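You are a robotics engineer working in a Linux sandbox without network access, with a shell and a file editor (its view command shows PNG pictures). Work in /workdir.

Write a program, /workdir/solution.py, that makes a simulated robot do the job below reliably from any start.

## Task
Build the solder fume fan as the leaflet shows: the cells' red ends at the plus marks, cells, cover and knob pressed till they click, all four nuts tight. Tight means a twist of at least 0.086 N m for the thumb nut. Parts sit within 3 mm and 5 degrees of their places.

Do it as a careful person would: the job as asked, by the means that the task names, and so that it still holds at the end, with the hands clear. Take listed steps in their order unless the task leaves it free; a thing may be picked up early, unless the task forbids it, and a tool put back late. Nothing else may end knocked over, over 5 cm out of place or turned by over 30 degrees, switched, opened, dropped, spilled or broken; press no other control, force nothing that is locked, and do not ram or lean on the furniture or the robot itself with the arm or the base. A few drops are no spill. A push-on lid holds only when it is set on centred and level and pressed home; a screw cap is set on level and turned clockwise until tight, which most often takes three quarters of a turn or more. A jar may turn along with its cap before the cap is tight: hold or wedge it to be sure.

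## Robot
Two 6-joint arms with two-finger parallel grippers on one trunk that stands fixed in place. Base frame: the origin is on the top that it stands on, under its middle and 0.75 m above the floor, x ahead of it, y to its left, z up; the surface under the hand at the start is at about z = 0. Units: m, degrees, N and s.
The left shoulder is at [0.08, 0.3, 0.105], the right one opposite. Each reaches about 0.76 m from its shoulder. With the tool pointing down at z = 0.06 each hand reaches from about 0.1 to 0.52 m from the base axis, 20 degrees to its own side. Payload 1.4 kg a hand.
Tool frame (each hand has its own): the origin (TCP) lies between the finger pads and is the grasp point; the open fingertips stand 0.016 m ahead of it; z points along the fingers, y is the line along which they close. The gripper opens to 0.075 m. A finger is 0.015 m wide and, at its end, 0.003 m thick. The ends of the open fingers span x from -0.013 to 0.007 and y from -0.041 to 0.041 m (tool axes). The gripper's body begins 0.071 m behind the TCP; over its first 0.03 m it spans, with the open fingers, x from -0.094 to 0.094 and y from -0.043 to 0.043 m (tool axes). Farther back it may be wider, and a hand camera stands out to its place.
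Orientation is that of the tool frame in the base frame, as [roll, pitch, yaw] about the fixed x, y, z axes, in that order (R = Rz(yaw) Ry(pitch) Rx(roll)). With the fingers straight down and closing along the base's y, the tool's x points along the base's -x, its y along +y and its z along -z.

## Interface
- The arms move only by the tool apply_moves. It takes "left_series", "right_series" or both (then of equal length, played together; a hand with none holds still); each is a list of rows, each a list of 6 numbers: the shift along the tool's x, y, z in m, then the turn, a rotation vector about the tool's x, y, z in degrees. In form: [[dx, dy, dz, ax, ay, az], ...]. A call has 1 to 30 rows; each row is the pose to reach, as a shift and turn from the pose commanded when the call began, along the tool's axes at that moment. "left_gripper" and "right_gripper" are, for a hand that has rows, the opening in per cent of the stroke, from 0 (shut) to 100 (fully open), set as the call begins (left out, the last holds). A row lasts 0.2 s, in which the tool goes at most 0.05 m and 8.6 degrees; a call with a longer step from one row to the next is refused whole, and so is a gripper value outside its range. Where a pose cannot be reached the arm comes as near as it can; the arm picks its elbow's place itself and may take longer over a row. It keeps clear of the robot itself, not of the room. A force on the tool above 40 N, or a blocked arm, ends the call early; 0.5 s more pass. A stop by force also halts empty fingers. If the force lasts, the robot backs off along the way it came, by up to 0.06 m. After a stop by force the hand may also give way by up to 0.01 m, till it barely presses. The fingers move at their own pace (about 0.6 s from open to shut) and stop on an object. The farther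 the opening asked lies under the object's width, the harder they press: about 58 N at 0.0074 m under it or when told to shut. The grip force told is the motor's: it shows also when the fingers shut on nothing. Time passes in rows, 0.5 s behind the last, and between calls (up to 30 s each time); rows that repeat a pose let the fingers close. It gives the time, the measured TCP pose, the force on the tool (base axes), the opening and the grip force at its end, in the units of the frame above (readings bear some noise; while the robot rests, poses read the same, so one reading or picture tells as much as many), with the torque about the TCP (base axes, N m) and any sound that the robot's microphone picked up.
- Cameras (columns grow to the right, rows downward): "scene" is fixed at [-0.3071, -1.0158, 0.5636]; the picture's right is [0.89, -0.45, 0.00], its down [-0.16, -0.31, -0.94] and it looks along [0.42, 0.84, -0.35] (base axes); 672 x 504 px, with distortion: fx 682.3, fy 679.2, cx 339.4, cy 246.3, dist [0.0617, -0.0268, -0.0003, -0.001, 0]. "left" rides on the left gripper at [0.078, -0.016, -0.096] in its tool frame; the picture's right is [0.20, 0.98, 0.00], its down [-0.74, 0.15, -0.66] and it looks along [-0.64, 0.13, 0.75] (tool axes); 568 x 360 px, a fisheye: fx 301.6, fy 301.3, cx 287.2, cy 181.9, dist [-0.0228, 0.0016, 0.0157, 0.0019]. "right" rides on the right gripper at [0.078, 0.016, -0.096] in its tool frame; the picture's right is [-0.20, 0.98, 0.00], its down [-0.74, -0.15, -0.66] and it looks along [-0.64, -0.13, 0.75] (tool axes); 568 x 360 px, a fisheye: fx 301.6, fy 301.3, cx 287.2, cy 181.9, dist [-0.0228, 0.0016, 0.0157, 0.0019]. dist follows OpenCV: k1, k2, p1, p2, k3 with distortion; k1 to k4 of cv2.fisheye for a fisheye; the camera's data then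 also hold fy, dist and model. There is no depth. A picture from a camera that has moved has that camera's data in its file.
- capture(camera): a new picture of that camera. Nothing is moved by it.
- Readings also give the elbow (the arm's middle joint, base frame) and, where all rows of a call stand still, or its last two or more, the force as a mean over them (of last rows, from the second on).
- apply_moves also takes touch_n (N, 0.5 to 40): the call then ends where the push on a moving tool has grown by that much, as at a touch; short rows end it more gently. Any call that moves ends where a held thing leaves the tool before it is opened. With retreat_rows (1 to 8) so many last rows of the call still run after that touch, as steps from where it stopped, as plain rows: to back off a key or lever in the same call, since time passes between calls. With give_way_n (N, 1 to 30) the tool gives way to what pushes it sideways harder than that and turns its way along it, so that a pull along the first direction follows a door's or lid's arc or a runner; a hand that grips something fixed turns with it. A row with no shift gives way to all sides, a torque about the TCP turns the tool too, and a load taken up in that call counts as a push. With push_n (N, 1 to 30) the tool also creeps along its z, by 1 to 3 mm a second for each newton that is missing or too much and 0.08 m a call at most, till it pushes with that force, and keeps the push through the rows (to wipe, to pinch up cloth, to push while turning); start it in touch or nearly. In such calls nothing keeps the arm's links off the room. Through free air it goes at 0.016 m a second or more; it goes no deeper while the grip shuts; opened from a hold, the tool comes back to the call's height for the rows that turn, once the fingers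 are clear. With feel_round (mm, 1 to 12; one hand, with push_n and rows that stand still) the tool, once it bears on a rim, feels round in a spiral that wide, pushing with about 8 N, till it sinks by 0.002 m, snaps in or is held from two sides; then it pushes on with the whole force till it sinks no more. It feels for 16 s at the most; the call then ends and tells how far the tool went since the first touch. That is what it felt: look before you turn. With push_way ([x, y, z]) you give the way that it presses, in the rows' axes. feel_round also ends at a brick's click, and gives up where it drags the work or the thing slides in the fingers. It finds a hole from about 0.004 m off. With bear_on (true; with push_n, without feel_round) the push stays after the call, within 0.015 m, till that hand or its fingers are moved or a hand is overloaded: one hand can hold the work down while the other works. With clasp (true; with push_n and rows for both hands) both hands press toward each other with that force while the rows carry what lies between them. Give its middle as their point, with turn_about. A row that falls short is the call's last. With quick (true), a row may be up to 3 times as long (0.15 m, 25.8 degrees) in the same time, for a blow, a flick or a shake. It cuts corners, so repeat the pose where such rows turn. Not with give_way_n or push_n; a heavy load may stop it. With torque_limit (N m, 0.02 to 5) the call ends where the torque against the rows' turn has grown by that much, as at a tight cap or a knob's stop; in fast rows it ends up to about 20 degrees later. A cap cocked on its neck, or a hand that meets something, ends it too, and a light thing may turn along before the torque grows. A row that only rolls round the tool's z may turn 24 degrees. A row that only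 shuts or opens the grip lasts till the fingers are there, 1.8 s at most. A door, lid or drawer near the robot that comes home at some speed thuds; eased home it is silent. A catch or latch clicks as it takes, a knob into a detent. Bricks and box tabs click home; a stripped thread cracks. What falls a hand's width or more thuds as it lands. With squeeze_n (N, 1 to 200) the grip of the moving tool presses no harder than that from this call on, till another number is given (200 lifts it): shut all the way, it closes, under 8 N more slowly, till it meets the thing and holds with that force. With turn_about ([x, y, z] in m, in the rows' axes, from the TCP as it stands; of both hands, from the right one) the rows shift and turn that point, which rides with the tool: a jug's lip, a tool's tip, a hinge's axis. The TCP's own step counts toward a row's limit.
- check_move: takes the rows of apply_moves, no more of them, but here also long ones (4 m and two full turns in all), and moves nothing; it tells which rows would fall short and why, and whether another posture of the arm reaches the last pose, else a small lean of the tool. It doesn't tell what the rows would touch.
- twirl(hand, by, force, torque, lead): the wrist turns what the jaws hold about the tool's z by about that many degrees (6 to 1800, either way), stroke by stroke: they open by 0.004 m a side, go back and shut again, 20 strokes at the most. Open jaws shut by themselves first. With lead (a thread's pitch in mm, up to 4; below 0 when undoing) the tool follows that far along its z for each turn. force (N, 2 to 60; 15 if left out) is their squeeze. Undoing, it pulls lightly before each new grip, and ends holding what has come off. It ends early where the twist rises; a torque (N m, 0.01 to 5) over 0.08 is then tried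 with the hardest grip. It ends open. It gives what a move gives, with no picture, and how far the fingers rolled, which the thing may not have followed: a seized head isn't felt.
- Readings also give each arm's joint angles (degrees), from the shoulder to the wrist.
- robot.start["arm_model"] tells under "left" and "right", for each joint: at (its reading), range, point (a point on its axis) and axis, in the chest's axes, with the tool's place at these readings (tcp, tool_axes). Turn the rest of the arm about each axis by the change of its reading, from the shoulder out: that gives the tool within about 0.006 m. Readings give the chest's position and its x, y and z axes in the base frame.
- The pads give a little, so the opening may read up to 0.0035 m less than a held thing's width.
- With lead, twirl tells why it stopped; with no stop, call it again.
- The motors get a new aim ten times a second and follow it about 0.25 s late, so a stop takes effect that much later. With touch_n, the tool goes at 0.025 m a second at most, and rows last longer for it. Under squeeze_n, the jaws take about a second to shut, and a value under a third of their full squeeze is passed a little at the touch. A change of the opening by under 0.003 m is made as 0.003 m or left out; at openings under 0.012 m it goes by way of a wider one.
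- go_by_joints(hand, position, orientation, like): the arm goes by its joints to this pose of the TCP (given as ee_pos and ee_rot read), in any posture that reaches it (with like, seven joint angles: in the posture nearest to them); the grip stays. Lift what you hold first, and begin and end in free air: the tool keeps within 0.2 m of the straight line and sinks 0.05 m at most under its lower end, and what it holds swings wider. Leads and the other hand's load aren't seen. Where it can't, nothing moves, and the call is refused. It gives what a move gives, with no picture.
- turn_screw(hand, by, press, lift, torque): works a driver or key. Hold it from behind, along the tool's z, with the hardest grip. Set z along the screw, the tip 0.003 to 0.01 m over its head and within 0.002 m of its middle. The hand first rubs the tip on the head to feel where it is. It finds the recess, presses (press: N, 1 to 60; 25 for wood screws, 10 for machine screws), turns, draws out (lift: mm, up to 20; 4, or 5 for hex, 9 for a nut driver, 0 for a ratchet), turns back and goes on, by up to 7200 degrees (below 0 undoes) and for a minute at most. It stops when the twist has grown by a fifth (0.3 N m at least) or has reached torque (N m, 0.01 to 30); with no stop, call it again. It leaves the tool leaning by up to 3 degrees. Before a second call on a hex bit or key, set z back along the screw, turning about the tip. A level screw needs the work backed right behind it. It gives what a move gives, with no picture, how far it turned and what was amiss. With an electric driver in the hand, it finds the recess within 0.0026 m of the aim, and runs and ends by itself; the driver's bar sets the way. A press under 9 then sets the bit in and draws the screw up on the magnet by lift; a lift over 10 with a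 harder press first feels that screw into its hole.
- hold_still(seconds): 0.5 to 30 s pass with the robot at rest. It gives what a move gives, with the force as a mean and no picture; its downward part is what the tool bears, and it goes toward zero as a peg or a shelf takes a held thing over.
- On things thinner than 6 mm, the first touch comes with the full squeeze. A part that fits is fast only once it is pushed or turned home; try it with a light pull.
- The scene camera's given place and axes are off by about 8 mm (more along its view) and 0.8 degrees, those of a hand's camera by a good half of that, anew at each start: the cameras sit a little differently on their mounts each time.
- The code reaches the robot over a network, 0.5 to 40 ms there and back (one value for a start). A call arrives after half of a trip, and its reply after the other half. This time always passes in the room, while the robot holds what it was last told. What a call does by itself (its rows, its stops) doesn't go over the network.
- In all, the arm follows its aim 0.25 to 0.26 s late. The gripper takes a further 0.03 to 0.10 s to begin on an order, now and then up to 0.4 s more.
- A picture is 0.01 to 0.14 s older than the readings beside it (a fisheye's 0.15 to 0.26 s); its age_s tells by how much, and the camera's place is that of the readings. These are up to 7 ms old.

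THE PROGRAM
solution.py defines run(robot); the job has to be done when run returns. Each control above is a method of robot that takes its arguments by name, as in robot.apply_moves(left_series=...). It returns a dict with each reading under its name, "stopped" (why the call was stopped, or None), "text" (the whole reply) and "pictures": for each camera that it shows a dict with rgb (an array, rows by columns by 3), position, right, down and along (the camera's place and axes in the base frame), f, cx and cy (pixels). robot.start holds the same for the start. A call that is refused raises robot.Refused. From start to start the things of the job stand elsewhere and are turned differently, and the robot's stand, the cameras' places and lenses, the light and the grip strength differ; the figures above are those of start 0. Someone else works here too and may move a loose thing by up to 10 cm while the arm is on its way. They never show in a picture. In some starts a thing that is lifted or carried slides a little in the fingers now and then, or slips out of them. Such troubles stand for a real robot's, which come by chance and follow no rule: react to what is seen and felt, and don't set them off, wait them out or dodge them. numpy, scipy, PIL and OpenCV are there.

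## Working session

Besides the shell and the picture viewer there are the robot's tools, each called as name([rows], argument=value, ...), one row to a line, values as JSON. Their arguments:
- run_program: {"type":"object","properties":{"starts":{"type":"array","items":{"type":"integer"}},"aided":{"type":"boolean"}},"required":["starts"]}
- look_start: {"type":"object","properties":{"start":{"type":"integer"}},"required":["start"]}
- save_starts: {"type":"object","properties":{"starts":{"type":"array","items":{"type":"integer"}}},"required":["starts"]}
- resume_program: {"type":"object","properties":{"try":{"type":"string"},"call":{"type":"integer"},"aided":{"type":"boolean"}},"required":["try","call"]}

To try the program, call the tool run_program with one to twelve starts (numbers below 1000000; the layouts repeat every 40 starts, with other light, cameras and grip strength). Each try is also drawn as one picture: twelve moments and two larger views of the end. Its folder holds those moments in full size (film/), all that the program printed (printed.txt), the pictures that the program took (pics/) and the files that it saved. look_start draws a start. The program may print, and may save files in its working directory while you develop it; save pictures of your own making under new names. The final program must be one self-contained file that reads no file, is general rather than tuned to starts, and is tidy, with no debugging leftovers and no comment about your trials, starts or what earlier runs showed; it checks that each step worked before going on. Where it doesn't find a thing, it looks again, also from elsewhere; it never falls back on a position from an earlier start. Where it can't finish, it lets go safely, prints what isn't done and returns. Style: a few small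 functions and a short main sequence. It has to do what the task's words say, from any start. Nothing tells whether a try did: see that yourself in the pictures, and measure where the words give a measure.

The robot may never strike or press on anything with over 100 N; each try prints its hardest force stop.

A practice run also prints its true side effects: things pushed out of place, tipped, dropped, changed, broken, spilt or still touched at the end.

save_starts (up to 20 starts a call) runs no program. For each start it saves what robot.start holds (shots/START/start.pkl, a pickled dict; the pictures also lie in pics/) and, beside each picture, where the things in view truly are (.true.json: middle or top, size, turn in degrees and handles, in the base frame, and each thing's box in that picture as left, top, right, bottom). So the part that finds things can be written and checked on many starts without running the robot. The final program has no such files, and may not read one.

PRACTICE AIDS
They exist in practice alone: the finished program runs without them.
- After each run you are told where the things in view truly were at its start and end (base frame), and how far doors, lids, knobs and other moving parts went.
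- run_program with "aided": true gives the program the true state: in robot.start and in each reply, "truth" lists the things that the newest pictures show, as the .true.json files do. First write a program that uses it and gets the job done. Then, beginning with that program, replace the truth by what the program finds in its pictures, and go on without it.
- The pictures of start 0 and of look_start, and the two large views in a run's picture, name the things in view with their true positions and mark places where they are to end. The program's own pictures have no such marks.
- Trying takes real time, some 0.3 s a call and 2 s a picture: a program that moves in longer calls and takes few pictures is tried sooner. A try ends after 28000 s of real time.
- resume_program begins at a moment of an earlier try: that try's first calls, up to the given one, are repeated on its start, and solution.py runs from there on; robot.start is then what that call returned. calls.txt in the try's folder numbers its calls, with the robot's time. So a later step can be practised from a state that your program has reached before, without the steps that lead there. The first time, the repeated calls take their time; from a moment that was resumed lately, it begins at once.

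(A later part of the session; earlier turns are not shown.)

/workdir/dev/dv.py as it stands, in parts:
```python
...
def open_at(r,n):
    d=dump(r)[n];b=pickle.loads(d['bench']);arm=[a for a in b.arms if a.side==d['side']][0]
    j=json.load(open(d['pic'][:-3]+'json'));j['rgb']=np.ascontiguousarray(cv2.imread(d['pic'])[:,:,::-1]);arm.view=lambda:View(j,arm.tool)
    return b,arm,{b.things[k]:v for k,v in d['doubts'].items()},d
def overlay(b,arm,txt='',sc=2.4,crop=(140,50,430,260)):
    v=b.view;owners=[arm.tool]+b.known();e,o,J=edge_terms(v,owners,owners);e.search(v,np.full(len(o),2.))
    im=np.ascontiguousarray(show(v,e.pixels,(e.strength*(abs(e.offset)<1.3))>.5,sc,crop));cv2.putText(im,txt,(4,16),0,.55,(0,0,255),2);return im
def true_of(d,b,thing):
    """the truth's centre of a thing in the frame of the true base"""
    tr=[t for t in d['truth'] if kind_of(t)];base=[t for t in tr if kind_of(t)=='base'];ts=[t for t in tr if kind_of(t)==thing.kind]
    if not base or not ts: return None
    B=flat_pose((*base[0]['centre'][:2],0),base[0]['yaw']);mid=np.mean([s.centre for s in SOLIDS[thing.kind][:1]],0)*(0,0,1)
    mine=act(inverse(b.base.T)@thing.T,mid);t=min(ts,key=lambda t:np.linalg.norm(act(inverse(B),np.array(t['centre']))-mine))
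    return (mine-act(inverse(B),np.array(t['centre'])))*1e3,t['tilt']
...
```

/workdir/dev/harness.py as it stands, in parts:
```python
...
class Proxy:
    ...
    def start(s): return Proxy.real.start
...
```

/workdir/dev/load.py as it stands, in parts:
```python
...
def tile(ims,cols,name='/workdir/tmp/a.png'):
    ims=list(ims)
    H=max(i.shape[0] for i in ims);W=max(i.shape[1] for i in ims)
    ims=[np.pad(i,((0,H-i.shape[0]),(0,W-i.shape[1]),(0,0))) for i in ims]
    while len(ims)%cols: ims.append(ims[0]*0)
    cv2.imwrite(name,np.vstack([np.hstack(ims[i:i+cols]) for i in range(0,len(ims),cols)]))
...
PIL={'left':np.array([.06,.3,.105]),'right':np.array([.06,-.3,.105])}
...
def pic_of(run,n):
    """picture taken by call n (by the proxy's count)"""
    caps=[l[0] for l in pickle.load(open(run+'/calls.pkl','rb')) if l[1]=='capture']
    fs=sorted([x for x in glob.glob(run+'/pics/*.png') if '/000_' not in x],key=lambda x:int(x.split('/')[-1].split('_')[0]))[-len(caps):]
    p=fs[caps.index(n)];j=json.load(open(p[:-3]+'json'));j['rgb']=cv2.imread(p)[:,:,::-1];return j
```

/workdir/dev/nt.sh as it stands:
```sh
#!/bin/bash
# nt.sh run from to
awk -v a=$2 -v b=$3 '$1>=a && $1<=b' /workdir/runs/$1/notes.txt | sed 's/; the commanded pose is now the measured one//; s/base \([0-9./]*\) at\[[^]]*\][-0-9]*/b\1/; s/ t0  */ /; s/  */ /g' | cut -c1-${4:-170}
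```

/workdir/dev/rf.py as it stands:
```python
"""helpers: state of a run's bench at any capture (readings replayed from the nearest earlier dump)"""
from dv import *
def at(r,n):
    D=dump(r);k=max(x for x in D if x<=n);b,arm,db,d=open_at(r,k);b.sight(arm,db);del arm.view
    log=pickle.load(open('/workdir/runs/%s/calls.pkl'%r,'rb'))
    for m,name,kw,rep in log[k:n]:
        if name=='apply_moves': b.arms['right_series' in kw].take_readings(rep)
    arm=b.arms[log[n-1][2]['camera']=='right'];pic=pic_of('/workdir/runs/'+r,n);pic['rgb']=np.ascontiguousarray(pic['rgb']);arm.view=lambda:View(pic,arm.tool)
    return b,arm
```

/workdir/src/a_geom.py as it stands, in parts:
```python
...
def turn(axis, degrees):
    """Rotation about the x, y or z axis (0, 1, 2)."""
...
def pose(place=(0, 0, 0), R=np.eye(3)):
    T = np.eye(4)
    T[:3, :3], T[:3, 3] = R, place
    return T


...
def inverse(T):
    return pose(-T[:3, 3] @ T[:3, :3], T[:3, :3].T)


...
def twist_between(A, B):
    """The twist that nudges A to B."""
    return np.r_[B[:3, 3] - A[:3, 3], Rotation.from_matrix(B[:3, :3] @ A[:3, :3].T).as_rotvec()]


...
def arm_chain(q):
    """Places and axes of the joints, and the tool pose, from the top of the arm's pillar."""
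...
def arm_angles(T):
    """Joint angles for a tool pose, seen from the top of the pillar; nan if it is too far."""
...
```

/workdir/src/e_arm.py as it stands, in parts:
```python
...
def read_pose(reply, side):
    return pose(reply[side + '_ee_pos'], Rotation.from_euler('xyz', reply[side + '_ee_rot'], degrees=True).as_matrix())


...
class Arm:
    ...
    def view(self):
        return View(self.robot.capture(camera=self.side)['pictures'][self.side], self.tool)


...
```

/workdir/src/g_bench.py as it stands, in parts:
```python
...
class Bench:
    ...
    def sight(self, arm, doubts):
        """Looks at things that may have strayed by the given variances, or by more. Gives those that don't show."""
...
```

View /workdir/tmp/a.png

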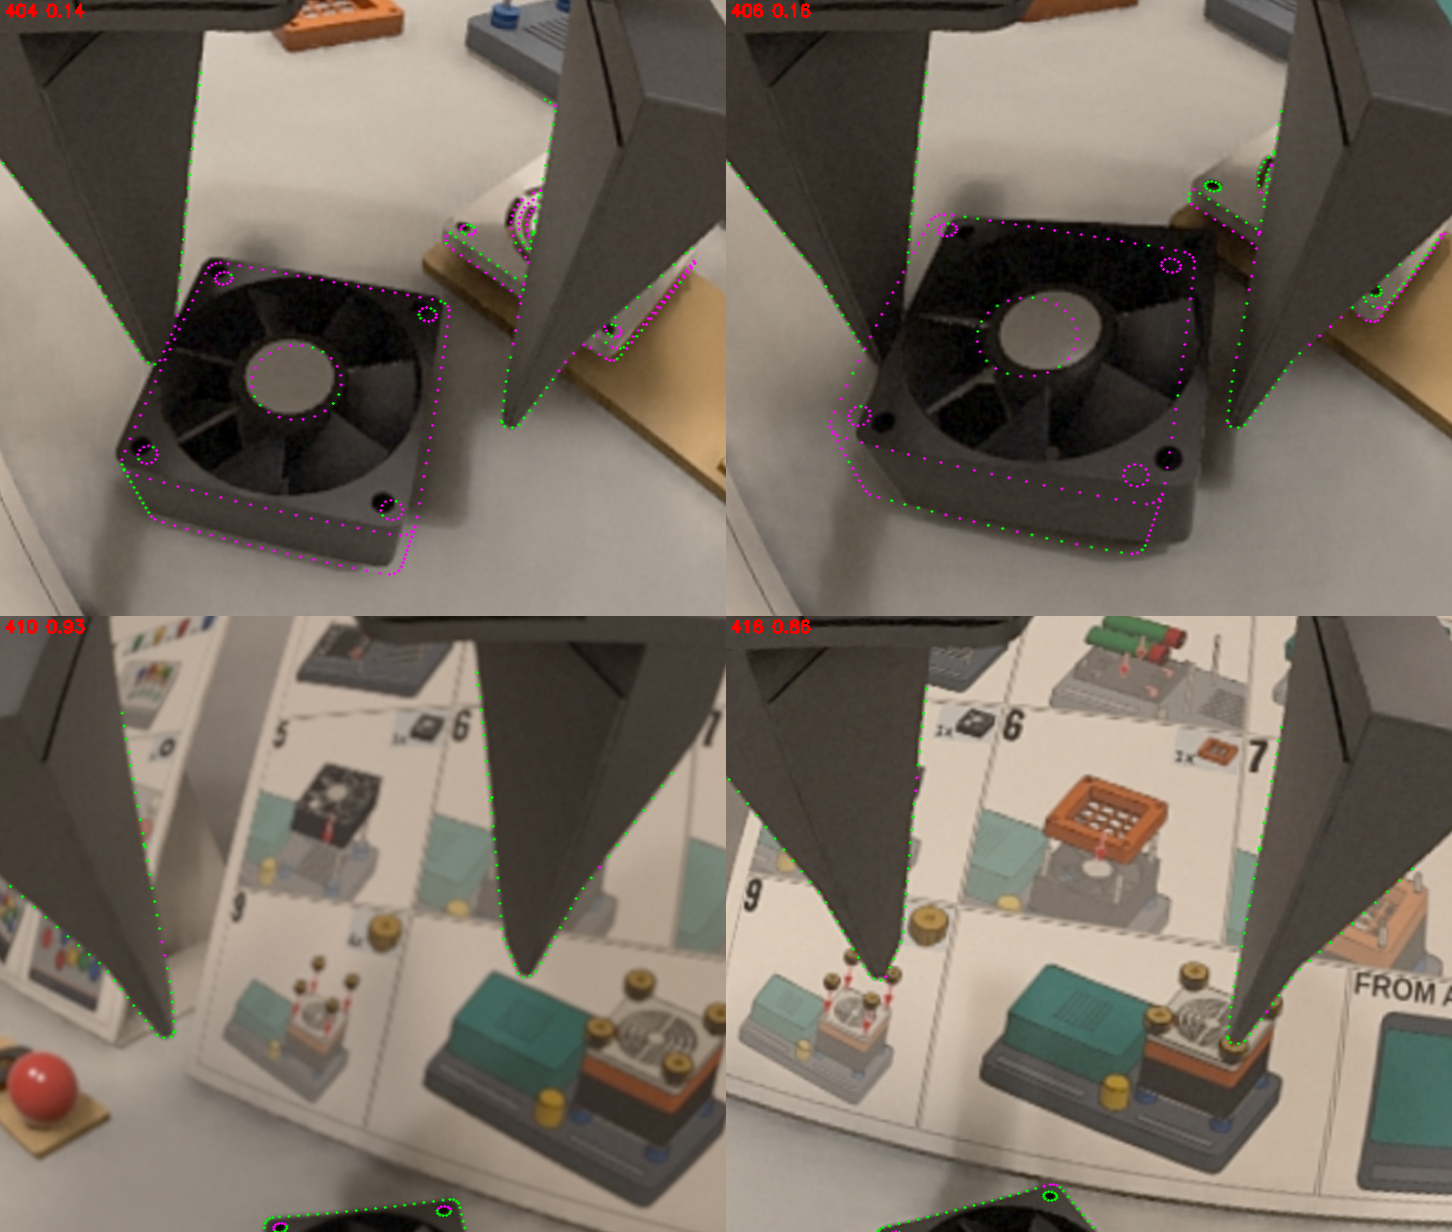

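```bash
cd /workdir/dev && cat harness.py | head -60; cat > t_fric.py <<'E'
from load import *
def series(run):
    """for each move: side, aims (all rows), q before, q after, reply"""
    log=pickle.load(open(run+'/calls.pkl','rb'));st=pickle.load(open(run+'/start.pkl','rb'))
    P={s:pose(PIL[s]) for s in PIL};q={s:arm_angles(inverse(P[s])@read_pose(st,s)) for s in PIL};aim=dict(q);out=[]
    for n,name,kw,rep in log:
        if name!='apply_moves' or not isinstance(rep,dict) or 'stopped' not in rep: continue
        s='left' if 'left_series' in kw else 'right';A=arm_chain(aim[s])[-1]
        aims=np.array([aim[s]]+[arm_angles(A@pose(r[:3],Rotation.from_rotvec(r[3:],degrees=True).as_matrix())) for r in kw[s+'_series']])
        q1=arm_angles(inverse(P[s])@read_pose(rep,s));ended=rep['stopped'] or any('reach' in k for k in rep)
        out.append(dict(n=n,side=s,aims=aims,q0=q[s],q=q1,rep=rep,kw=kw,ended=ended));q[s]=q1;aim[s]=q1 if ended else aims[-1]
    return out
if __name__=='__main__':
    for m in series('/workdir/runs/'+sys.argv[1]):
        if int(sys.argv[2])<=m['n']<=int(sys.argv[3]): print(m['n'],m['side'][0],'q',m['q'].round(0),'daim',m['aims'][-1]-m['aims'][0],'dq',m['q']-m['q0'],'e',m['q']-m['aims'][-1],np.array(m['rep'][m['side']+'_ft_force']),'END'*bool(m['ended']))
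E
dev_=1; grep -n "STEP 7\|Setback" ../runs/030_start14/notes.txt | head -12; python t_fric.py 030_start14 240 300 | sed 's/  */ /g'
```

```text
import load,pickle,time,numpy as np
class Proxy:
    """logs calls; survives pickling"""
    real=None; n=0; log=[]; aided=None
    Refused=Exception
    def __init__(s,robot): Proxy.real=robot; Proxy.Refused=robot.Refused
    def __getstate__(s): return {}
    def __setstate__(s,d): pass
    @property
    def start(s): return Proxy.real.start
    def __getattr__(s,name):
        if name.startswith('__'): raise AttributeError(name)
        def call(**kw):
            o=getattr(Proxy.real,name)(**kw); Proxy.n+=1
            Proxy.log.append((Proxy.n,name,kw,{k:v for k,v in o.items() if k!='pictures'}))
            if o.get('truth'):
                for t in o['truth']: Proxy.last_truth=o['truth']
            return o
        return call
def note(*a):
    with open('notes.txt','a') as f: print(Proxy.n,*a,file=f)
def checkpoint(name,state): pickle.dump((Proxy.n,state),open(f'ck_{name}.pkl','wb')); note('CHECKPOINT',name)
def restore(path):
    Proxy.n,state=pickle.load(open(path,'rb')); return state
def finish(): pickle.dump(Proxy.log,open('calls.pkl','wb'))
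60:115 t0 !! Setback: the knob is not where it should be. @try_step,mount,pick,approach,require
129:216 t348 !! Setback: the fingers did not get hold of the spacer. @try_step,mount,pick
146:240 t0 STEP 7 spacer cpu 69 rss 293
149:244 t0 !! Setback: a pose is out of reach. @try_step,mount,pick,approach,glide
151:246 t399 !! Setback: the right hand was stopped (stopped in row 4 (right hand): the force on the tool passed its limit at 40 N (the readings are from after the stop); the commanded pose is now the measured one). @try_step,mount,pick,approach,bring,travel,swing,send
153:247 t402 !! Setback: the right hand was stopped (stopped in row 2 (right hand): the force on the tool passed its limit at 40 N (the readings are from after the stop); the commanded pose is now the measured one). @try_step,mount,pick,approach,bring,park,travel,glide,send
156:250 t0 !! Setback: the spacer is not where it should be. @try_step,mount,pick,approach,require
163:307 t0 !! Setback: no spacer was found. @try_step
176:329 t0 !! Setback: the fingers did not get down round the spacer. @try_step,mount,pick,approach
182:337 t0 !! Setback: the spacer is not where it should be. @try_step,mount,pick,approach,require
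190:396 t0 !! Setback: no spacer was found. @try_step
241 l q [-63. 22. 76. 79. 0. 21.] daim [ 0.09 0.36 -9.55 9.64 0.03 -0.08] dq [ 0.08 0.02 -9.61 9.59 -0.01 -0.18] e [ 0.01 -0.24 0.57 -0.34 -0.01 -0.11] [-1.4 1.6 -1.6] 
242 l q [18. -1. 98. 80. 1. -2.] daim [ 81.28 -23.44 22.64 0.96 1.04 -22.8 ] dq [ 81.35 -23.12 22.33 1.23 0.98 -22.81] e [ 0.08 0.08 0.26 -0.08 -0.07 -0.12] [1.9 1. 0.8] 
243 r q [32. 57. 34. 75. 8. 43.] daim [ 49.87 60.11 -66.23 -1.45 8.2 41.53] dq [ 49.85 58.52 -62.56 -4.9 8.44 41.43] e [ 0.11 -0.95 3.06 -3.04 -0.05 0.06] [-8.7 -4.9 -3.1] 
245 r q [32. 50. 29. 75. 8. 43.] daim [-0.09 -8.08 -4.45 2.33 -0.28 -0.03] dq [-0.23 -7.23 -5.47 0.1 -0.2 0. ] e [-0.02 -0.1 2.04 -5.27 0.03 0.09] [8.4 5.9 0.5] 
246 r q [33. 54. 28. 70. 7. 47.] daim [ 7.81 9.08 4.25 3.78 -16.22 51.71] dq [ 0.51 3.67 -0.38 -5.28 -1.3 4.54] e [ -7.33 -5.51 -2.59 -14.32 14.95 -47.08] [-21.9 -13.6 -14.4] END
247 r q [32. 56. 30. 69. 7. 47.] daim [-0.02 1.48 -8. 4.54 -0.07 0.01] dq [-0.08 2.43 2.16 -0.43 0.11 -0.01] e [-0.06 0.95 10.16 -4.97 0.18 -0.03] [ 5.9 3.2 -2.2] END
248 r q [32. 51. 27. 72. 6. 47.] daim [-0.03 -4.72 -2.89 1.53 -0.22 0.01] dq [-0.02 -4.95 -3.49 2.22 -0.38 0.16] e [ 0.01 -0.23 -0.59 0.7 -0.15 0.15] [ 0.8 1.4 -0.2] 
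249 r q [ 33. 48. 50. 58. -9. -32.] daim [ 0.39 -3.51 22.99 -12.6 -15.52 -79.41] dq [ 0.34 -3.31 22.75 -13.07 -15.54 -79.47] e [-0.04 -0.04 -0.83 0.22 -0.17 0.09] [9.7 6.7 2.3] 
251 r q [ 33. 47. 35. 70. -9. -32.] daim [ -0.15 0.74 -18.11 13.41 -0.05 0.09] dq [ -0.19 -1.29 -15.02 12.05 -0.09 0.04] e [-0.08 -2.07 2.26 -1.14 -0.22 0.04] [-8.4 -6.2 -5.1] 
252 r q [-18. -2. 97. 80. 1. 2.] daim [-50.57 -50.1 65. 7.98 9.04 33.19] dq [-51.02 -49.15 62.75 9.29 10.01 33.74] e [-0.53 -1.12 0.01 0.17 0.75 0.6 ] [-0.3 0.1 0.2] 
253 l q [-38. 54. 27. 65. 4. 8.] daim [-55.69 56.92 -73.88 -13.8 3.55 9.95] dq [-55.88 55.19 -71.41 -15.01 3.23 10.09] e [-0.11 -1.65 2.73 -1.29 -0.39 0.02] [-7.9 6.3 -4. ] 
255 l q [-38. 51. 33. 62. 5. 8.] daim [-0.01 -4.85 8.07 -5.25 0.04 -0.01] dq [-0.07 -2.47 6.23 -3.33 0.24 0.19] e [-0.17 0.73 0.9 0.63 -0.19 0.21] [ 1.6 -0.6 -0.6] 
256 l q [17. -1. 98. 80. 2. -1.] daim [ 55.15 -52.15 65.77 19.04 -3.19 -9.33] dq [ 55.06 -52.75 64.85 18.51 -2.92 -9.48] e [-0.26 0.12 -0.02 0.1 0.08 0.07] [-1. -0.4 -1.2] 
257 r q [25. 13. 85. 72. 1. -9.] daim [ 43.51 15.95 -12.99 -7.85 0.87 -10.44] dq [ 43.71 15.55 -12.65 -8.14 0.34 -11.06] e [-0.33 -1.52 0.35 -0.12 0.22 -0.02] [-0.9 -1. -0.7] 
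259 r q [ 48. 15. 83. 69. -4. -41.] daim [ 22.28 0.87 -0.98 -3.28 -4.89 -31.93] dq [ 22.56 1.48 -1.75 -2.78 -5.22 -31.66] e [-0.04 -0.9 -0.41 0.38 -0.12 0.25] [-1.2 -1.5 -0.9] 
261 r q [ 35. 34. 61. 54. -17. -36.] daim [-13.33 20.18 -23.81 -13.4 -12.47 5.42] dq [-13.23 19.82 -22.45 -14.37 -12.42 5.34] e [ 0.06 -1.26 0.95 -0.59 -0.06 0.18] [2.9 2. 0.7] 
263 r q [ 35. 35. 56. 58. -17. -36.] daim [-0.04 0.81 -4.47 3.68 0.01 0.03] dq [-0.05 0.54 -4.79 3.68 0.04 0. ] e [ 0.05 -1.52 0.63 -0.59 -0.03 0.15] [-9.4 -6.5 -5. ] 
264 r q [48. 9. 90. 75. 1. 78.] daim [ 13.26 -26.65 35.45 16.09 18.51 114.32] dq [ 13.44 -25.71 34.33 16.93 17.79 113.56] e [ 0.23 -0.58 -0.5 0.24 -0.76 -0.62] [0.5 0.8 0.2] 
266 r q [-18. -1. 98. 79. 1. 2.] daim [-65.23 -10.48 7.1 4.18 -2.1 -77.26] dq [-66. -10.59 7.41 3.9 -0.51 -75.84] e [-0.53 -0.7 -0.19 -0.04 0.83 0.8 ] [ 1.5 -0.1 1.5] 
267 l q [-48. 15. 83. 70. 7. 41.] daim [-65.36 17.47 -14.9 -10.33 5.71 42.04] dq [-65.28 16.88 -14.37 -10.32 5.44 42. ] e [-0.18 -0.47 0.51 0.11 -0.18 0.02] [-0.1 1.6 -0.5] 
269 l q [17. 24. 74. 77. 2. 42.] daim [64.59 8.66 -8.73 7.78 -5.66 0.7 ] dq [64.59 9.07 -9.02 7.53 -5.35 0.68] e [-0.18 -0.06 0.22 -0.15 0.13 0.01] [0.1 0.3 0.4] 
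271 l q [16. 25. 72. 80. 2. 42.] daim [-0.31 0.17 -2.64 2.35 0.53 0.42] dq [-0.27 0.21 -2.58 2.36 0.44 0.26] e [-0.14 -0.03 0.27 -0.14 0.04 -0.15] [-9.7 -1.9 -3.9] 
272 l q [17. -1. 98. 80. 2. -1.] daim [ 1.08 -26.3 26.27 0.21 -0.57 -43.16] dq [ 0.88 -25.94 26.1 0.5 -0.4 -42.37] e [-0.34 0.34 0.11 0.15 0.21 0.64] [0.1 1.6 2.6] 
273 r q [ 42. -15. 110. 79. 2. -60.] daim [ 59.04 -13.81 13.24 -0.03 2.4 -60.92] dq [ 60.05 -14. 12.94 0.34 1.11 -62.28] e [ 0.48 -0.89 -0.49 0.32 -0.46 -0.55] [ 1.6 -0.1 0.8] 
275 r q [-18. -1. 97. 79. 1. 2.] daim [-59. 13.78 -13.34 0.08 -2.48 60.85] dq [-60.18 14.11 -13.3 -0.29 -1.01 62.21] e [-0.71 -0.55 -0.45 -0.05 1.01 0.81] [-2.8 -0.2 -1.5] 
276 l q [-26. 14. 85. 73. 2. 9.] daim [-43.23 15.82 -13.53 -7.25 0.17 10.19] dq [-42.96 15.11 -12.89 -7.74 -0.15 9.65] e [-0.07 -0.38 0.74 -0.34 -0.11 0.11] [-1.1 0.5 0.4] 
278 l q [17. -1. 98. 80. 2. -1.] daim [ 43.15 -15.92 13.71 7.06 -0.14 -10.08] dq [ 42.73 -14.84 13.07 7.1 0.14 -9.72] e [-0.5 0.7 0.09 -0.31 0.18 0.47] [1.7 0.6 1. ] 
279 r q [-1. 1. 99. 75. 1. -3.] daim [17.52 3.36 1.32 -4.34 0.29 -4.96] dq [17.55 2.47 1.82 -4.47 -0.07 -5.33] e [-0.68 -1.44 0.05 -0.17 0.65 0.44] [ 0.4 -1. 0.3] 
281 r q [ 6. -12. 108. 79. 1. 95.] daim [ 6.46 -13.3 9.65 3.71 0.32 98.68] dq [ 6.71 -12.91 9.33 3.99 0.03 98.52] e [-0.43 -1.06 -0.27 0.11 0.36 0.28] [ 1.7 -0.6 0.8] 
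283 r q [ 48. -17. 109. 82. 2. 24.] daim [ 40.56 -5.27 0.87 3.74 1.72 -70.4 ] dq [ 41.38 -5.48 1.09 3.65 0.84 -71.25] e [ 0.39 -1.27 -0.06 0.01 -0.52 -0.56] [2. 3.1 4. ] 
285 r q [-18. -2. 98. 80. 0. 1.] daim [-64.44 14.78 -11.65 -2.81 -2.77 -24.16] dq [-65.43 14.98 -11.77 -2.61 -1.38 -22.76] e [-0.6 -1.07 -0.18 0.22 0.88 0.84] [-0.7 0.1 -0.9] 
286 l q [-48. 9. 92. 75. 1. -79.] daim [-65.3 10.49 -6.41 -4.52 -0.79 -78. ] dq [-64.59 9.71 -6.11 -4.47 -1.35 -78.52] e [ 0.21 -0.08 0.39 -0.26 -0.38 -0.04] [-2. 2.3 -0.2] 
288 l q [17. -1. 97. 80. 1. -2.] daim [ 65.52 -10.42 5.77 4.91 0.32 77.28] dq [65.08 -9.91 5.5 4.94 0.75 77.13] e [-0.23 0.43 0.13 -0.23 0.05 -0.19] [0.8 0.3 0.8] 
289 r q [ 45. 7. 95. 72. 2. -68.] daim [ 61.52 9.2 -1.87 -7.8 2.78 -68.11] dq [ 62.39 9.09 -2.2 -7.57 1.41 -69.24] e [ 0.26 -1.18 -0.5 0.45 -0.5 -0.29] [ 0.4 -0.1 -0.2] 
291 r q [ 44. 7. 93. 74. 2. -68.] daim [-0.36 0.32 -2.58 2.25 0.04 -0.02] dq [-0.16 0.21 -2.17 1.92 -0.09 0.07] e [ 0.47 -1.29 -0.09 0.12 -0.63 -0.21] [-3.3 -2. -2.3] 
292 r q [ 74. -10. 109. 76. 2. 41.] daim [ 30.07 -18.31 15.57 1.69 0.9 110.03] dq [ 30.11 -17.38 15.33 1.57 0.57 109.5 ] e [ 0.51 -0.36 -0.33 0. -0.96 -0.74] [ 0. -0.5 0.6] 
294 r q [-18. -2. 98. 79. 1. 2.] daim [-91.14 9.12 -11.4 3.66 -3.46 -41.33] dq [-92.23 8.57 -10.91 3.43 -1.65 -39.83] e [-0.59 -0.91 0.16 -0.23 0.85 0.76] [-1. -0.3 0.5] 
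295 l q [-42. -14. 111. 80. 1. 60.] daim [-59.98 -12.61 13.17 -0.4 -0.31 62.04] dq [-59.29 -13.07 13.3 -0.2 -0.66 61.7 ] e [ 0.46 -0.03 0.26 -0.02 -0.3 -0.53] [ 0.6 -0.4 -0.4] 
297 l q [-47. -16. 110. 83. 1. -25.] daim [ -5.24 -1.76 -1. 2.86 0.02 -84.99] dq [ -5.54 -1.5 -1.04 2.61 0.12 -84.64] e [ 0.16 0.23 0.22 -0.28 -0.2 -0.19] [ 1.2 -0.5 -0.5] 
299 l q [ 9. 25. 72. 78. 1. 9.] daim [ 56.44 41.09 -36.79 -4.71 0.42 33.8 ] dq [ 56.11 41.1 -37.5 -4.1 0.62 33.73] e [-0.17 0.25 -0.49 0.34 0. -0.26] [-2. 0.4 -0.6] 
```

```bash
cd /workdir/dev && python t_fric.py 030_start16 399 406 | sed 's/  */ /g';  python t_fric.py 030_start14 308 337 | sed 's/  */ /g'; cat > t.py <<'E'
from t_fric import *
import re
rows=[]
for run in sorted(glob.glob('/workdir/runs/029*')+glob.glob('/workdir/runs/030*')):
    S={m['n']:m for m in series(run)};L=[l for l in open(run+'/notes.txt')]
    for i,l in enumerate(L):
        if ' choose ' in l:
            ap=[int(x.split()[0]) for x in L[i+1:i+4] if ' approach ' in x and 'LOST' not in x]
            if len(ap)==3:
                E=[]
                for n in ap:
                    m=S[n-1];E.append(twist_between(arm_chain(m['aims'][-1])[-1],arm_chain(m['q'])[-1])[:3]*1e3@turn(2,m['q'][0]))
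                rows.append(np.r_[m['q'][2],np.ravel(E)])
R=np.array(rows);print(len(R))
for lo,hi in((0,55),(55,70),(70,90),(90,110),(110,170)):
    r=R[(R[:,0]>=lo)&(R[:,0]<hi)];print(lo,hi,len(r),'mean',r[:,1:].mean(0).round(1),'sd',r[:,1:].std(0).round(1),'d21',(r[:,4:7]-r[:,1:4]).std(0).round(1),'d32',(r[:,7:]-r[:,4:7]).mean(0).round(1),(r[:,7:]-r[:,4:7]).std(0).round(1))
E
python t.py | sed 's/  */ /g'
```

```text
399 r q [53. 9. 93. 80. 2. 35.] daim [-0.55 0.16 -9.2 9.72 0.39 0.46] dq [-0.56 -0.31 -9.23 9.93 0.34 0.46] e [-0.15 -0.13 0.17 -0.03 0.06 -0.03] [ 0.2 0.4 -0.4] 
400 r q [-18. 1. 96. 84. 0. 2.] daim [-71.65 -8.27 3.55 3.86 -2.06 -32.86] dq [-71.27 -8. 3.42 3.74 -2.2 -32.86] e [ 0.23 0.14 0.04 -0.15 -0.08 -0.04] [-0.7 0.2 -0.3] 
401 l q [-39. 54. 37. 83. -0. -98.] daim [-57.15 56.15 -62.67 5.87 -0.17 -96.18] dq [-56.71 54.57 -60.46 3.07 -0.17 -96. ] e [ 0.21 -0.98 1.92 -2.57 0.15 -0.06] [ 8.4 -7.4 2.2] 
403 l q [-40. 54. 44. 81. -1. -98.] daim [-0.47 -1.45 9.12 -5.39 -0.52 -0.12] dq [-0.61 0.07 6.71 -2.36 -0.47 -0.16] e [ 0.06 0.53 -0.49 0.46 0.2 -0.1 ] [ 3.3 -2.7 1.1] 
405 l q [-40. 53. 49. 76. -1. -98.] daim [-0.27 -0.42 4.93 -4.76 0.06 0.13] dq [-0.28 -0.62 5.09 -5.25 -0.11 0.09] e [ 0.06 0.33 -0.33 -0.04 0.02 -0.14] [ 1.2 -1.1 -0.6] 
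308 l q [-36. 57. 19. 68. -6. -11.] daim [nan nan nan nan nan nan] dq [ 38.99 67.06 -90.53 -7.8 -6.42 30.85] e [nan nan nan nan nan nan] [-4.3 3.2 -2. ] 
310 l q [-48. 16. 82. 70. 5. 30.] daim [nan nan nan nan nan nan] dq [-11.88 -41.05 63.36 1.64 10.56 41.36] e [nan nan nan nan nan nan] [ 2.7 -2.2 2. ] 
312 l q [18. -2. 97. 81. 2. -2.] daim [nan nan nan nan nan nan] dq [ 66.08 -18.03 15.08 10.91 -3.13 -32.07] e [nan nan nan nan nan nan] [1.6 0.8 0.4] 
313 r q [ 35. 49. 33. 77. -4. -24.] daim [ 52.01 50.23 -64.14 -0.59 -3.59 -24.55] dq [ 52.59 50.53 -64.52 -1.76 -4.55 -25.43] e [-0. -0.61 -0.22 -1.39 -0.11 -0.11] [-2.8 -2.3 -3.3] 
315 r q [ 35. 48. 30. 76. -4. -24.] daim [-0.04 -0.59 -2.97 1.53 0.01 0. ] dq [-0.01 -0.58 -3.13 -0.75 -0.22 0.03] e [ 0.03 -0.6 -0.38 -3.67 -0.34 -0.09] [8.2 5.6 2.3] 
316 r q [36. 54. 38. 78. 1. 82.] daim [ 1.55 6.97 6.97 1.03 5.32 105.52] dq [ 1.59 5.9 7.66 1.5 5.09 105.46] e [ 0.06 -1.67 0.32 -3.2 -0.57 -0.15] [-1. -0.3 -0.4] 
318 r q [36. 58. 38. 77. 2. 82.] daim [-0.08 3.74 0.86 0.27 0.78 0.45] dq [-0.21 3.98 0.4 -0.68 1.19 0.42] e [-0.07 -1.44 -0.15 -4.15 -0.16 -0.18] [-4.9 -3.5 -2.4] 
320 r q [36. 59. 40. 78. 2. 82.] daim [-0.12 -0.26 3.36 -3.11 0.07 -1.03] dq [-0.01 0.54 1.67 0.4 -0.08 -0.46] e [ 0.04 -0.64 -1.83 -0.65 -0.31 0.39] [3.5 2.9 2.3] 
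322 r q [36. 60. 37. 77. 2. 81.] daim [-0.04 1.85 -3.53 1.63 -0.04 -0.65] dq [-0.05 1.41 -2.93 -0.85 -0.04 -0.96] e [ 0.03 -1.08 -1.23 -3.12 -0.3 0.08] [-6. -4.1 -2. ] 
324 r q [36. 59. 40. 77. 2. 80.] daim [-0.06 -1.67 3.03 -1.34 0.03 -0.35] dq [ 0.02 -1.53 3.13 0.41 0.01 -0.22] e [ 0.12 -0.94 -1.13 -1.37 -0.32 0.2 ] [6.3 4.2 2.2] 
326 r q [36. 60. 38. 77. 2. 80.] daim [-0.03 1.09 -2.12 0.95 -0.03 -0.18] dq [ 0.1 1.08 -2.14 -0.07 -0.02 -0.45] e [ 0.24 -0.95 -1.15 -2.39 -0.32 -0.07] [9.7 6. 1.7] 
328 r q [36. 58. 42. 76. 2. 80.] daim [ 0.22 -1.51 2.87 -1.47 -0.04 -0.66] dq [ 0.09 -2.2 4.21 -0.69 -0.08 -0.13] e [ 0.12 -1.63 0.2 -1.6 -0.36 0.47] [10.7 7.9 2.4] 
330 r q [36. 49. 32. 77. 1. 80.] daim [ 0.11 -9.37 -9.82 8.6 -0.93 0.35] dq [ -0.08 -8.97 -10.32 0.87 -0.69 -0.27] e [-0.07 -1.24 -0.31 -9.33 -0.12 -0.15] [-10.6 -7.9 -9. ] 
331 r q [ 26. 49. 42. 79. 1. -104.] daim [ -10.44 0.53 10.42 -3.45 0.22 -184.27] dq [ -10.39 0.7 10.3 1.66 0.3 -184.05] e [-0.02 -1.07 -0.43 -4.22 -0.04 0.08] [9.8 3.9 1.8] 
332 r q [ 26. 51. 46. 79. 1. -104.] daim [ 0.14 1.92 3.91 -2.54 -0.29 -0.08] dq [ 0.21 1.77 3.96 0.28 -0.13 0. ] e [ 0.05 -1.23 -0.38 -1.4 0.12 0.17] [-0.3 0.1 -0.3] 
334 r q [ 26. 49. 56. 72. 1. -104.] daim [ 0.05 -2.16 9.69 -9.2 0.04 0.52] dq [-0.1 -2.06 9.83 -7.42 -0.09 0.41] e [-0.1 -1.14 -0.24 0.39 -0.02 0.06] [-4.4 -1.6 -1.3] 
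336 r q [ 26. 49. 58. 69. 1. -104.] daim [-0.13 0.23 2.31 -2.54 -0.04 0.11] dq [-0.11 0.08 1.82 -2.94 0.05 -0.03] e [-0.07 -1.29 -0.72 -0.02 0.07 -0.08] [ 1.6 -0.4 0.2] 
numpy/linalg/_linalg.py:2431: RuntimeWarning: invalid value encountered in det
  r = _umath_linalg.det(a, signature=signature)
Traceback (most recent call last):
  File "/workdir/dev/t.py", line 12, in <module>
    m=S[n-1];E.append(twist_between(arm_chain(m['aims'][-1])[-1],arm_chain(m['q'])[-1])[:3]*1e3@turn(2,m['q'][0]))
                      ~~~~~~~~~~~~~^^^^^^^^^^^^^^^^^^^^^^^^^^^^^^^^^^^^^^^^^^^^^^^^^^^^
  File "/workdir/src/a_geom.py", line 82, in twist_between
    return np.r_[B[:3, 3] - A[:3, 3], Rotation.from_matrix(B[:3, :3] @ A[:3, :3].T).as_rotvec()]
                                      ~~~~~~~~~~~~~~~~~~~~^^^^^^^^^^^^^^^^^^^^^^^^^
  File "scipy/spatial/transform/_rotation.pyx", line 1159, in scipy.spatial.transform._rotation.Rotation.from_matrix
numpy.linalg.LinAlgError: SVD did not converge
```

```bash
cd /workdir/dev && cat > t.py <<'E'
from t_fric import *
import re
rows=[];EE=[]
for run in sorted(glob.glob('/workdir/runs/029*')+glob.glob('/workdir/runs/030*')):
    S={m['n']:m for m in series(run)};L=[l for l in open(run+'/notes.txt')];ok={'left':1,'right':1}
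    for m in S.values():
        if m['ended']: ok[m['side']]=0
        m['ok']=ok[m['side']] and not np.isnan(m['aims']).any()
        if m['ok'] and len(m['aims'])>4 and np.abs(m['aims'][-1]-m['aims'][-2]).max()<1e-3: EE.append(np.r_[m['aims'][-1],m['q']-m['aims'][-1]])
    for i,l in enumerate(L):
        if ' choose ' in l:
            ap=[int(x.split()[0]) for x in L[i+1:i+4] if ' approach ' in x and 'LOST' not in x]
            if len(ap)==3 and all(S[n-1]['ok'] for n in ap):
                E=[]
                for n in ap:
                    m=S[n-1];E.append(twist_between(arm_chain(m['aims'][-1])[-1],arm_chain(m['q'])[-1])[:3]*1e3@turn(2,m['q'][0]))
                rows.append(np.r_[m['q'][2],np.ravel(E)])
R=np.array(rows);print(len(R))
for lo,hi in((0,55),(55,70),(70,90),(90,110),(110,170)):
    r=R[(R[:,0]>=lo)&(R[:,0]<hi)];print(lo,hi,len(r),'mean',r[:,1:].mean(0).round(1),'sd',r[:,1:].std(0).round(1),'d21',(r[:,4:7]-r[:,1:4]).std(0).round(1),'d32',(r[:,7:]-r[:,4:7]).mean(0).round(1),(r[:,7:]-r[:,4:7]).std(0).round(1))
EE=np.array(EE)
for lo in list(range(25,65,4))+[80,100,120,130,135,140,145]:
    r=EE[(EE[:,2]>=lo)&(EE[:,2]<lo+4)]
    if len(r): print(lo,len(r),r[:,7:10].mean(0),r[:,7:10].std(0),r[:,9].min().round(1))
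E
python t.py | sed 's/  */ /g'; cat t_sync.py | head -30
```

```text
133
0 55 11 mean [ 0. 0.2 1.5 -1. 0.3 -0.9 -0.6 0.1 -0.3] sd [2.2 1. 1.3 0.4 0.6 2.6 0.5 0.9 1.7] d21 [2.2 0.6 2.6] d32 [ 0.4 -0.2 0.6] [0.5 0.6 3.2]
55 70 11 mean [ 0.2 -0.3 1. -0.1 0. -0.3 -0.1 0. 0.9] sd [1.2 0.9 2.1 0.9 1.1 2.4 0.8 0.9 2. ] d21 [0.9 0.5 1.9] d32 [-0. -0. 1.2] [0.9 0.5 1.5]
70 90 31 mean [-0.2 -0.1 -0.6 0.4 -0.3 1.4 0.7 -0.4 1.8] sd [1.2 1.2 2.9 1. 1.1 1.8 1.1 1. 1.6] d21 [0.7 0.5 2.3] d32 [ 0.3 -0.1 0.4] [0.8 0.5 1.5]
90 110 38 mean [ 0.2 -0.2 1.9 0.5 -0.3 1.9 0.4 -0.2 2.2] sd [0.8 0.9 0.8 0.5 1. 0.7 0.5 0.8 1. ] d21 [0.9 0.6 0.9] d32 [-0.1 0.1 0.3] [0.7 0.5 1.2]
110 170 42 mean [ 0.4 0.2 1.5 0.6 -0. 1.1 0.6 -0. 1.3] sd [0.8 0.7 0.9 0.9 0.6 1. 0.9 0.6 1. ] d21 [0.8 0.6 0.7] d32 [-0. -0. 0.2] [0.7 0.6 0.9]
25 1 [ 1.11 -2.55 1.57] [0. 0. 0.] 1.6
29 2 [-0.89 2.16 -1.73] [0.06 0.9 1.31] -3.0
33 5 [-0.67 1.17 -1.23] [0.43 0.89 0.86] -2.6
37 12 [-0.22 0.23 -0.24] [0.62 0.82 0.67] -1.8
41 15 [-0.18 0.37 0.01] [0.68 0.76 0.62] -1.0
45 21 [ 0.01 -0.09 0.1 ] [0.49 0.76 0.44] -0.9
49 18 [ 0. 0.29 -0.12] [0.32 0.57 0.43] -0.9
53 20 [ 0.1 -0.15 0.1 ] [0.35 0.49 0.35] -0.5
57 26 [-0.39 -0.18 0.48] [1.13 0.83 1.24] -1.1
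61 35 [-0.06 0.31 -0.14] [0.51 0.52 0.44] -1.2
80 152 [-0.25 -0.13 0.13] [0.83 0.53 0.34] -1.0
100 159 [-0.23 -0.14 0.08] [0.65 0.59 0.94] -2.0
120 49 [-0.13 -0.09 0.09] [0.32 0.37 0.25] -0.6
130 34 [-0.62 -0.68 -0.46] [0.87 0.97 1.62] -5.2
135 20 [-0.19 -0.15 0.1 ] [0.49 0.42 0.51] -1.5
140 12 [-0.14 -0.32 0.19] [0.41 0.35 0.7 ] -1.2
145 4 [-0.07 -0.15 0.22] [0.1 0.11 0.09] 0.1
from load import *
r='/workdir/runs/'+sys.argv[1];log=pickle.load(open(r+'/calls.pkl','rb'));st=pickle.load(open(r+'/start.pkl','rb'))
for side in ('left','right'):
    A=read_pose(st,side);acc=[];n0=0
    def flush(n,why):
        global acc,n0
        if len(acc)>1: print(side,n0,n,len(acc),np.median(acc,0),'sd',np.std(acc,0)[:3].round(1),why[:110])
        elif why: print(side,n0,n,len(acc),why[:110])
        acc=[];n0=n
    for n,name,kw,rep in log:
        if name!='apply_moves' or side+'_series' not in kw: continue
        row=np.array(kw[side+'_series'][-1]);A=A@pose(row[:3],Rotation.from_rotvec(row[3:],degrees=True).as_matrix())
        ended=rep['stopped'] or next((k for k in rep if 'reach' in k),None);M=read_pose(rep,side)
        if ended: flush(n,ended+str(rep.get(ended,'')));A=M
        elif M[2,3]>.1 : acc.append(twist_between(A,M)*[1e3,1e3,1e3,57.3,57.3,57.3])
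    flush(n,'')
```

```bash
cd /workdir/dev && dev=1; ../dev/nt.sh 030_start14 240 252 150; cat > t.py <<'E'
from rf import *
r='030_start14';ims=[]
for n in (244,250,):
    b,arm,db,d=open_at(r,n);t=list(db)[0]
    b.view=arm.view();b.view.T=arm.tool.camera.T;ims.append(overlay(b,arm,'%d before'%n,2.5,(140,60,430,300)));print(t.T[:3,3],true_of(d,b,t),np.sqrt(np.diag(b.belief.P)[t.block])[:3]*1e3)
    b.sight(arm,db);print(t.T[:3,3],b.view.scores[t],true_of(d,b,t))
    ims.append(overlay(b,arm,'%d after'%n,2.5,(140,60,430,300)))
tile(ims,2)
E
python t.py
```

```text
240 finish l f0.74 b0.87/384 spacer 0.90/35 on[ 17.1 -17.4 15.7] y45 t0.2 
240 STEP 7 spacer cpu 69 rss 293
240 choose right at[485.3 -46.4 0.1]2 lean 10 head 77 ideal 0.8
244 approach r f0.66 spacer 0.64/47 at[498.1 -34.1 0.1]1 
244 !! Setback: a pose is out of reach. @try_step,mount,pick,approach,glide
244 choose right at[498.1 -34.1 0.1]1 lean -10 head 136 ideal 0.8
246 t399 !! Setback: the right hand was stopped (stopped in row 4 (right hand): the force on the tool passed its limit at 40 N (the readings are from 
246 t399 choose left at[498.1 -34.1 0.1]1 lean 20 head -59 ideal 0.8
247 t402 !! Setback: the right hand was stopped (stopped in row 2 (right hand): the force on the tool passed its limit at 40 N (the readings are from 
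247 t402 choose right at[498.1 -34.1 0.1]1 lean 20 head 1 ideal 0.8
250 approach r f0.86 spacer 0.00/0 at[498.1 -34.1 0.1]1 LOST 
250 !! Setback: the spacer is not where it should be. @try_step,mount,pick,approach,require
250 find spacer
[ 0.49 -0.05  0.  ] (array([ 1.67, -0.52, -0.6 ]), 0) [1.87 1.96 0.08]
[ 0.5  -0.03  0.  ] (np.float64(0.6427414767587888), np.float64(47.428817950125406)) (array([-10.25,  12.78,  -0.6 ]), 0)
[ 0.5  -0.03  0.  ] (array([-10.25,  12.78,  -0.6 ]), 0) [1.93 2.08 0.08]
[ 0.5  -0.03  0.  ] (np.float64(0.0), np.float64(0.0)) (array([-10.25,  12.78,  -0.6 ]), 0)
```

View /workdir/tmp/a.png

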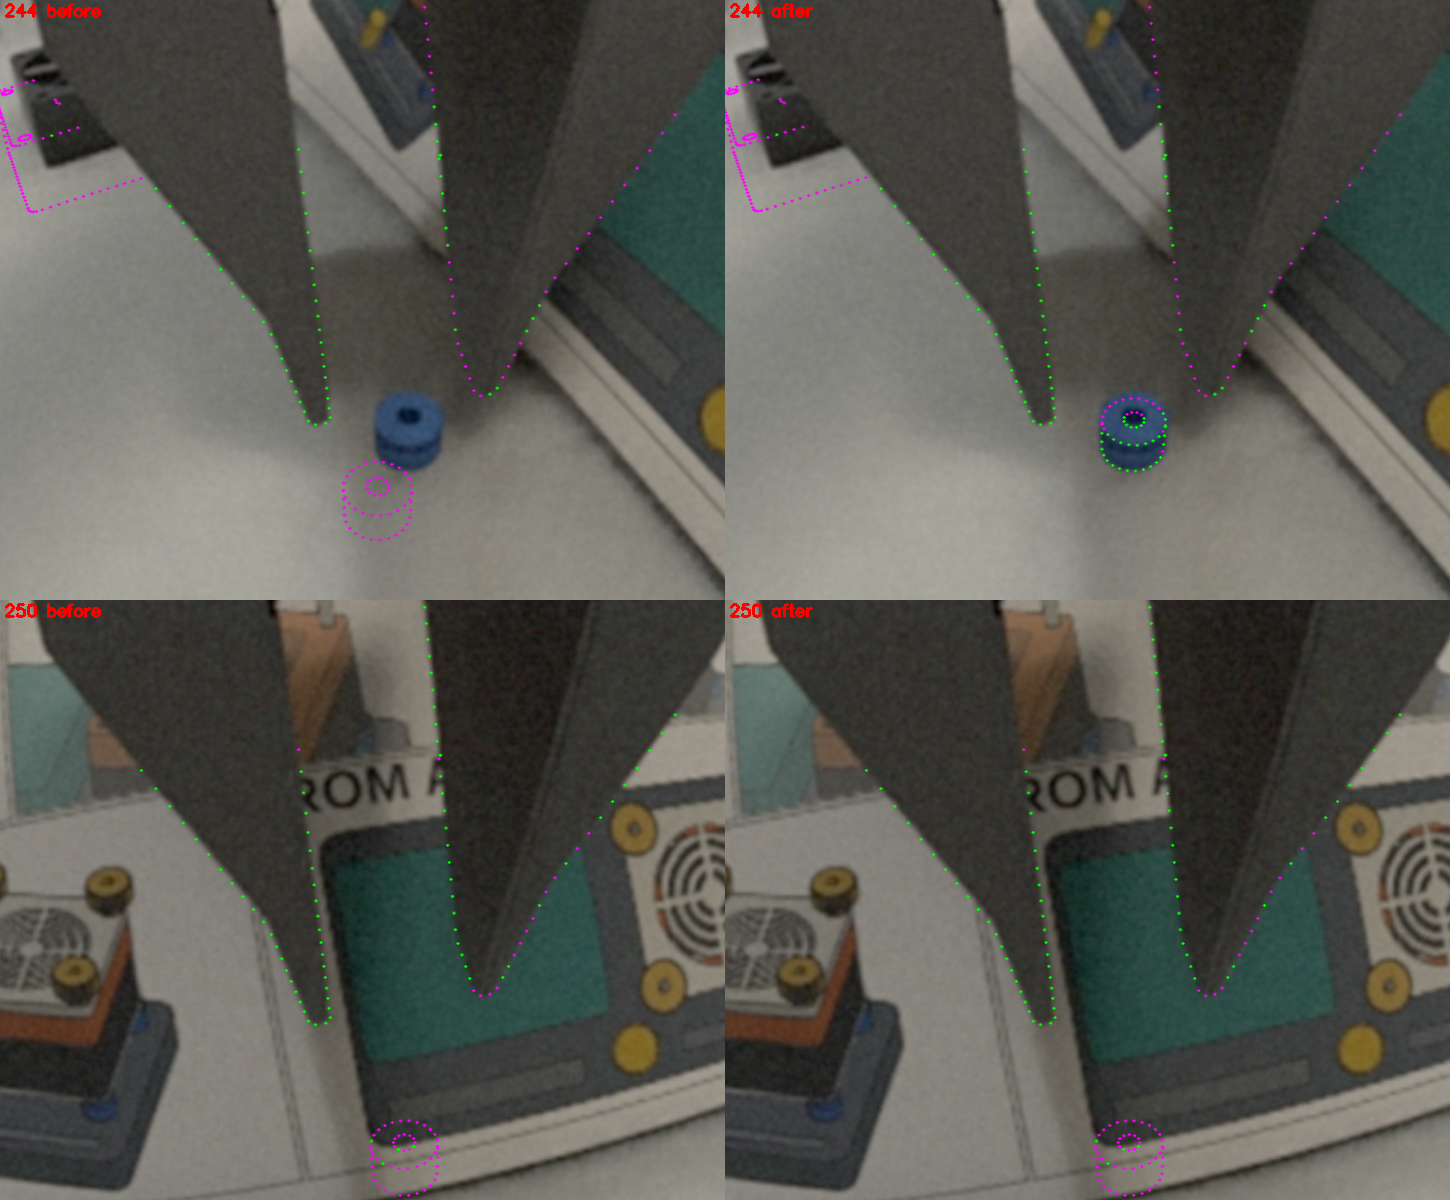

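```bash
cd /workdir/dev && cat > t.py <<'E'
from load import *
run='/workdir/runs/030_start14';log=pickle.load(open(run+'/calls.pkl','rb'))
print({k:v for k,v in log[243][3].items() if k!='truth'})
print({k:v for k,v in pic_of(run,244).items() if k!='rgb'})
for n in (243,245,246,247,248,249): 
    r=log[n-1][3];print(n,r['t'],r['right_ee_pos'],r['right_ee_rot'],r['right_joint angles'],r['right_torque'],len(log[n-1][2]['right_series']))
E
python t.py | cut -c1-1500
```

```text
{'stopped': None, 'text': 'taken', 'taken': ''}
{'position': [0.4534, -0.1229, 0.1268], 'right': [-0.8989, 0.4381, -0.0027], 'down': [0.238, 0.4935, 0.8366], 'along': [0.3678, 0.7514, -0.5478], 'f': 301.6, 'cx': 287.2, 'cy': 181.9, 'fy': 301.3, 'dist': [-0.0228, 0.0016, 0.0157, 0.0019], 'model': 'fisheye', 'age_s': 0.225}
243 394.0 [0.4981, -0.0303, 0.0567] [-176.6, 15.4, -103.7] [32.2, 57.4, 0.0, 34.2, 74.9, 81.8, -42.6] [0.1, -0.22, 0.01] 20
245 397.5 [0.5123, -0.0245, 0.1479] [-166.9, 24.1, -100.7] [32.0, 50.0, 0.0, 29.2, 74.7, 82.0, -42.6] [0.18, -0.36, -0.01] 5
246 398.8 [0.5354, -0.0116, 0.1252] [-162.5, 23.3, -95.0] [32.5, 54.0, 0.0, 28.1, 69.8, 83.3, -47.1] [0.14, -0.29, 0.04] 16
247 402.2 [0.5325, -0.014, 0.0911] [-166.1, 20.8, -96.4] [32.5, 56.1, 0.0, 30.8, 69.1, 83.3, -47.1] [-0.14, 0.01, 0.0] 2
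248 404.9 [0.5316, -0.0162, 0.1533] [-160.5, 24.3, -94.3] [32.5, 51.4, 0.0, 26.9, 71.5, 83.6, -47.3] [0.0, 0.03, 0.0] 4
249 409.0 [0.508, -0.0153, 0.0716] [174.2, 24.8, 177.4] [32.8, 48.0, 0.0, 49.7, 58.4, 99.1, 32.1] [0.01, 0.06, -0.03] 18
```

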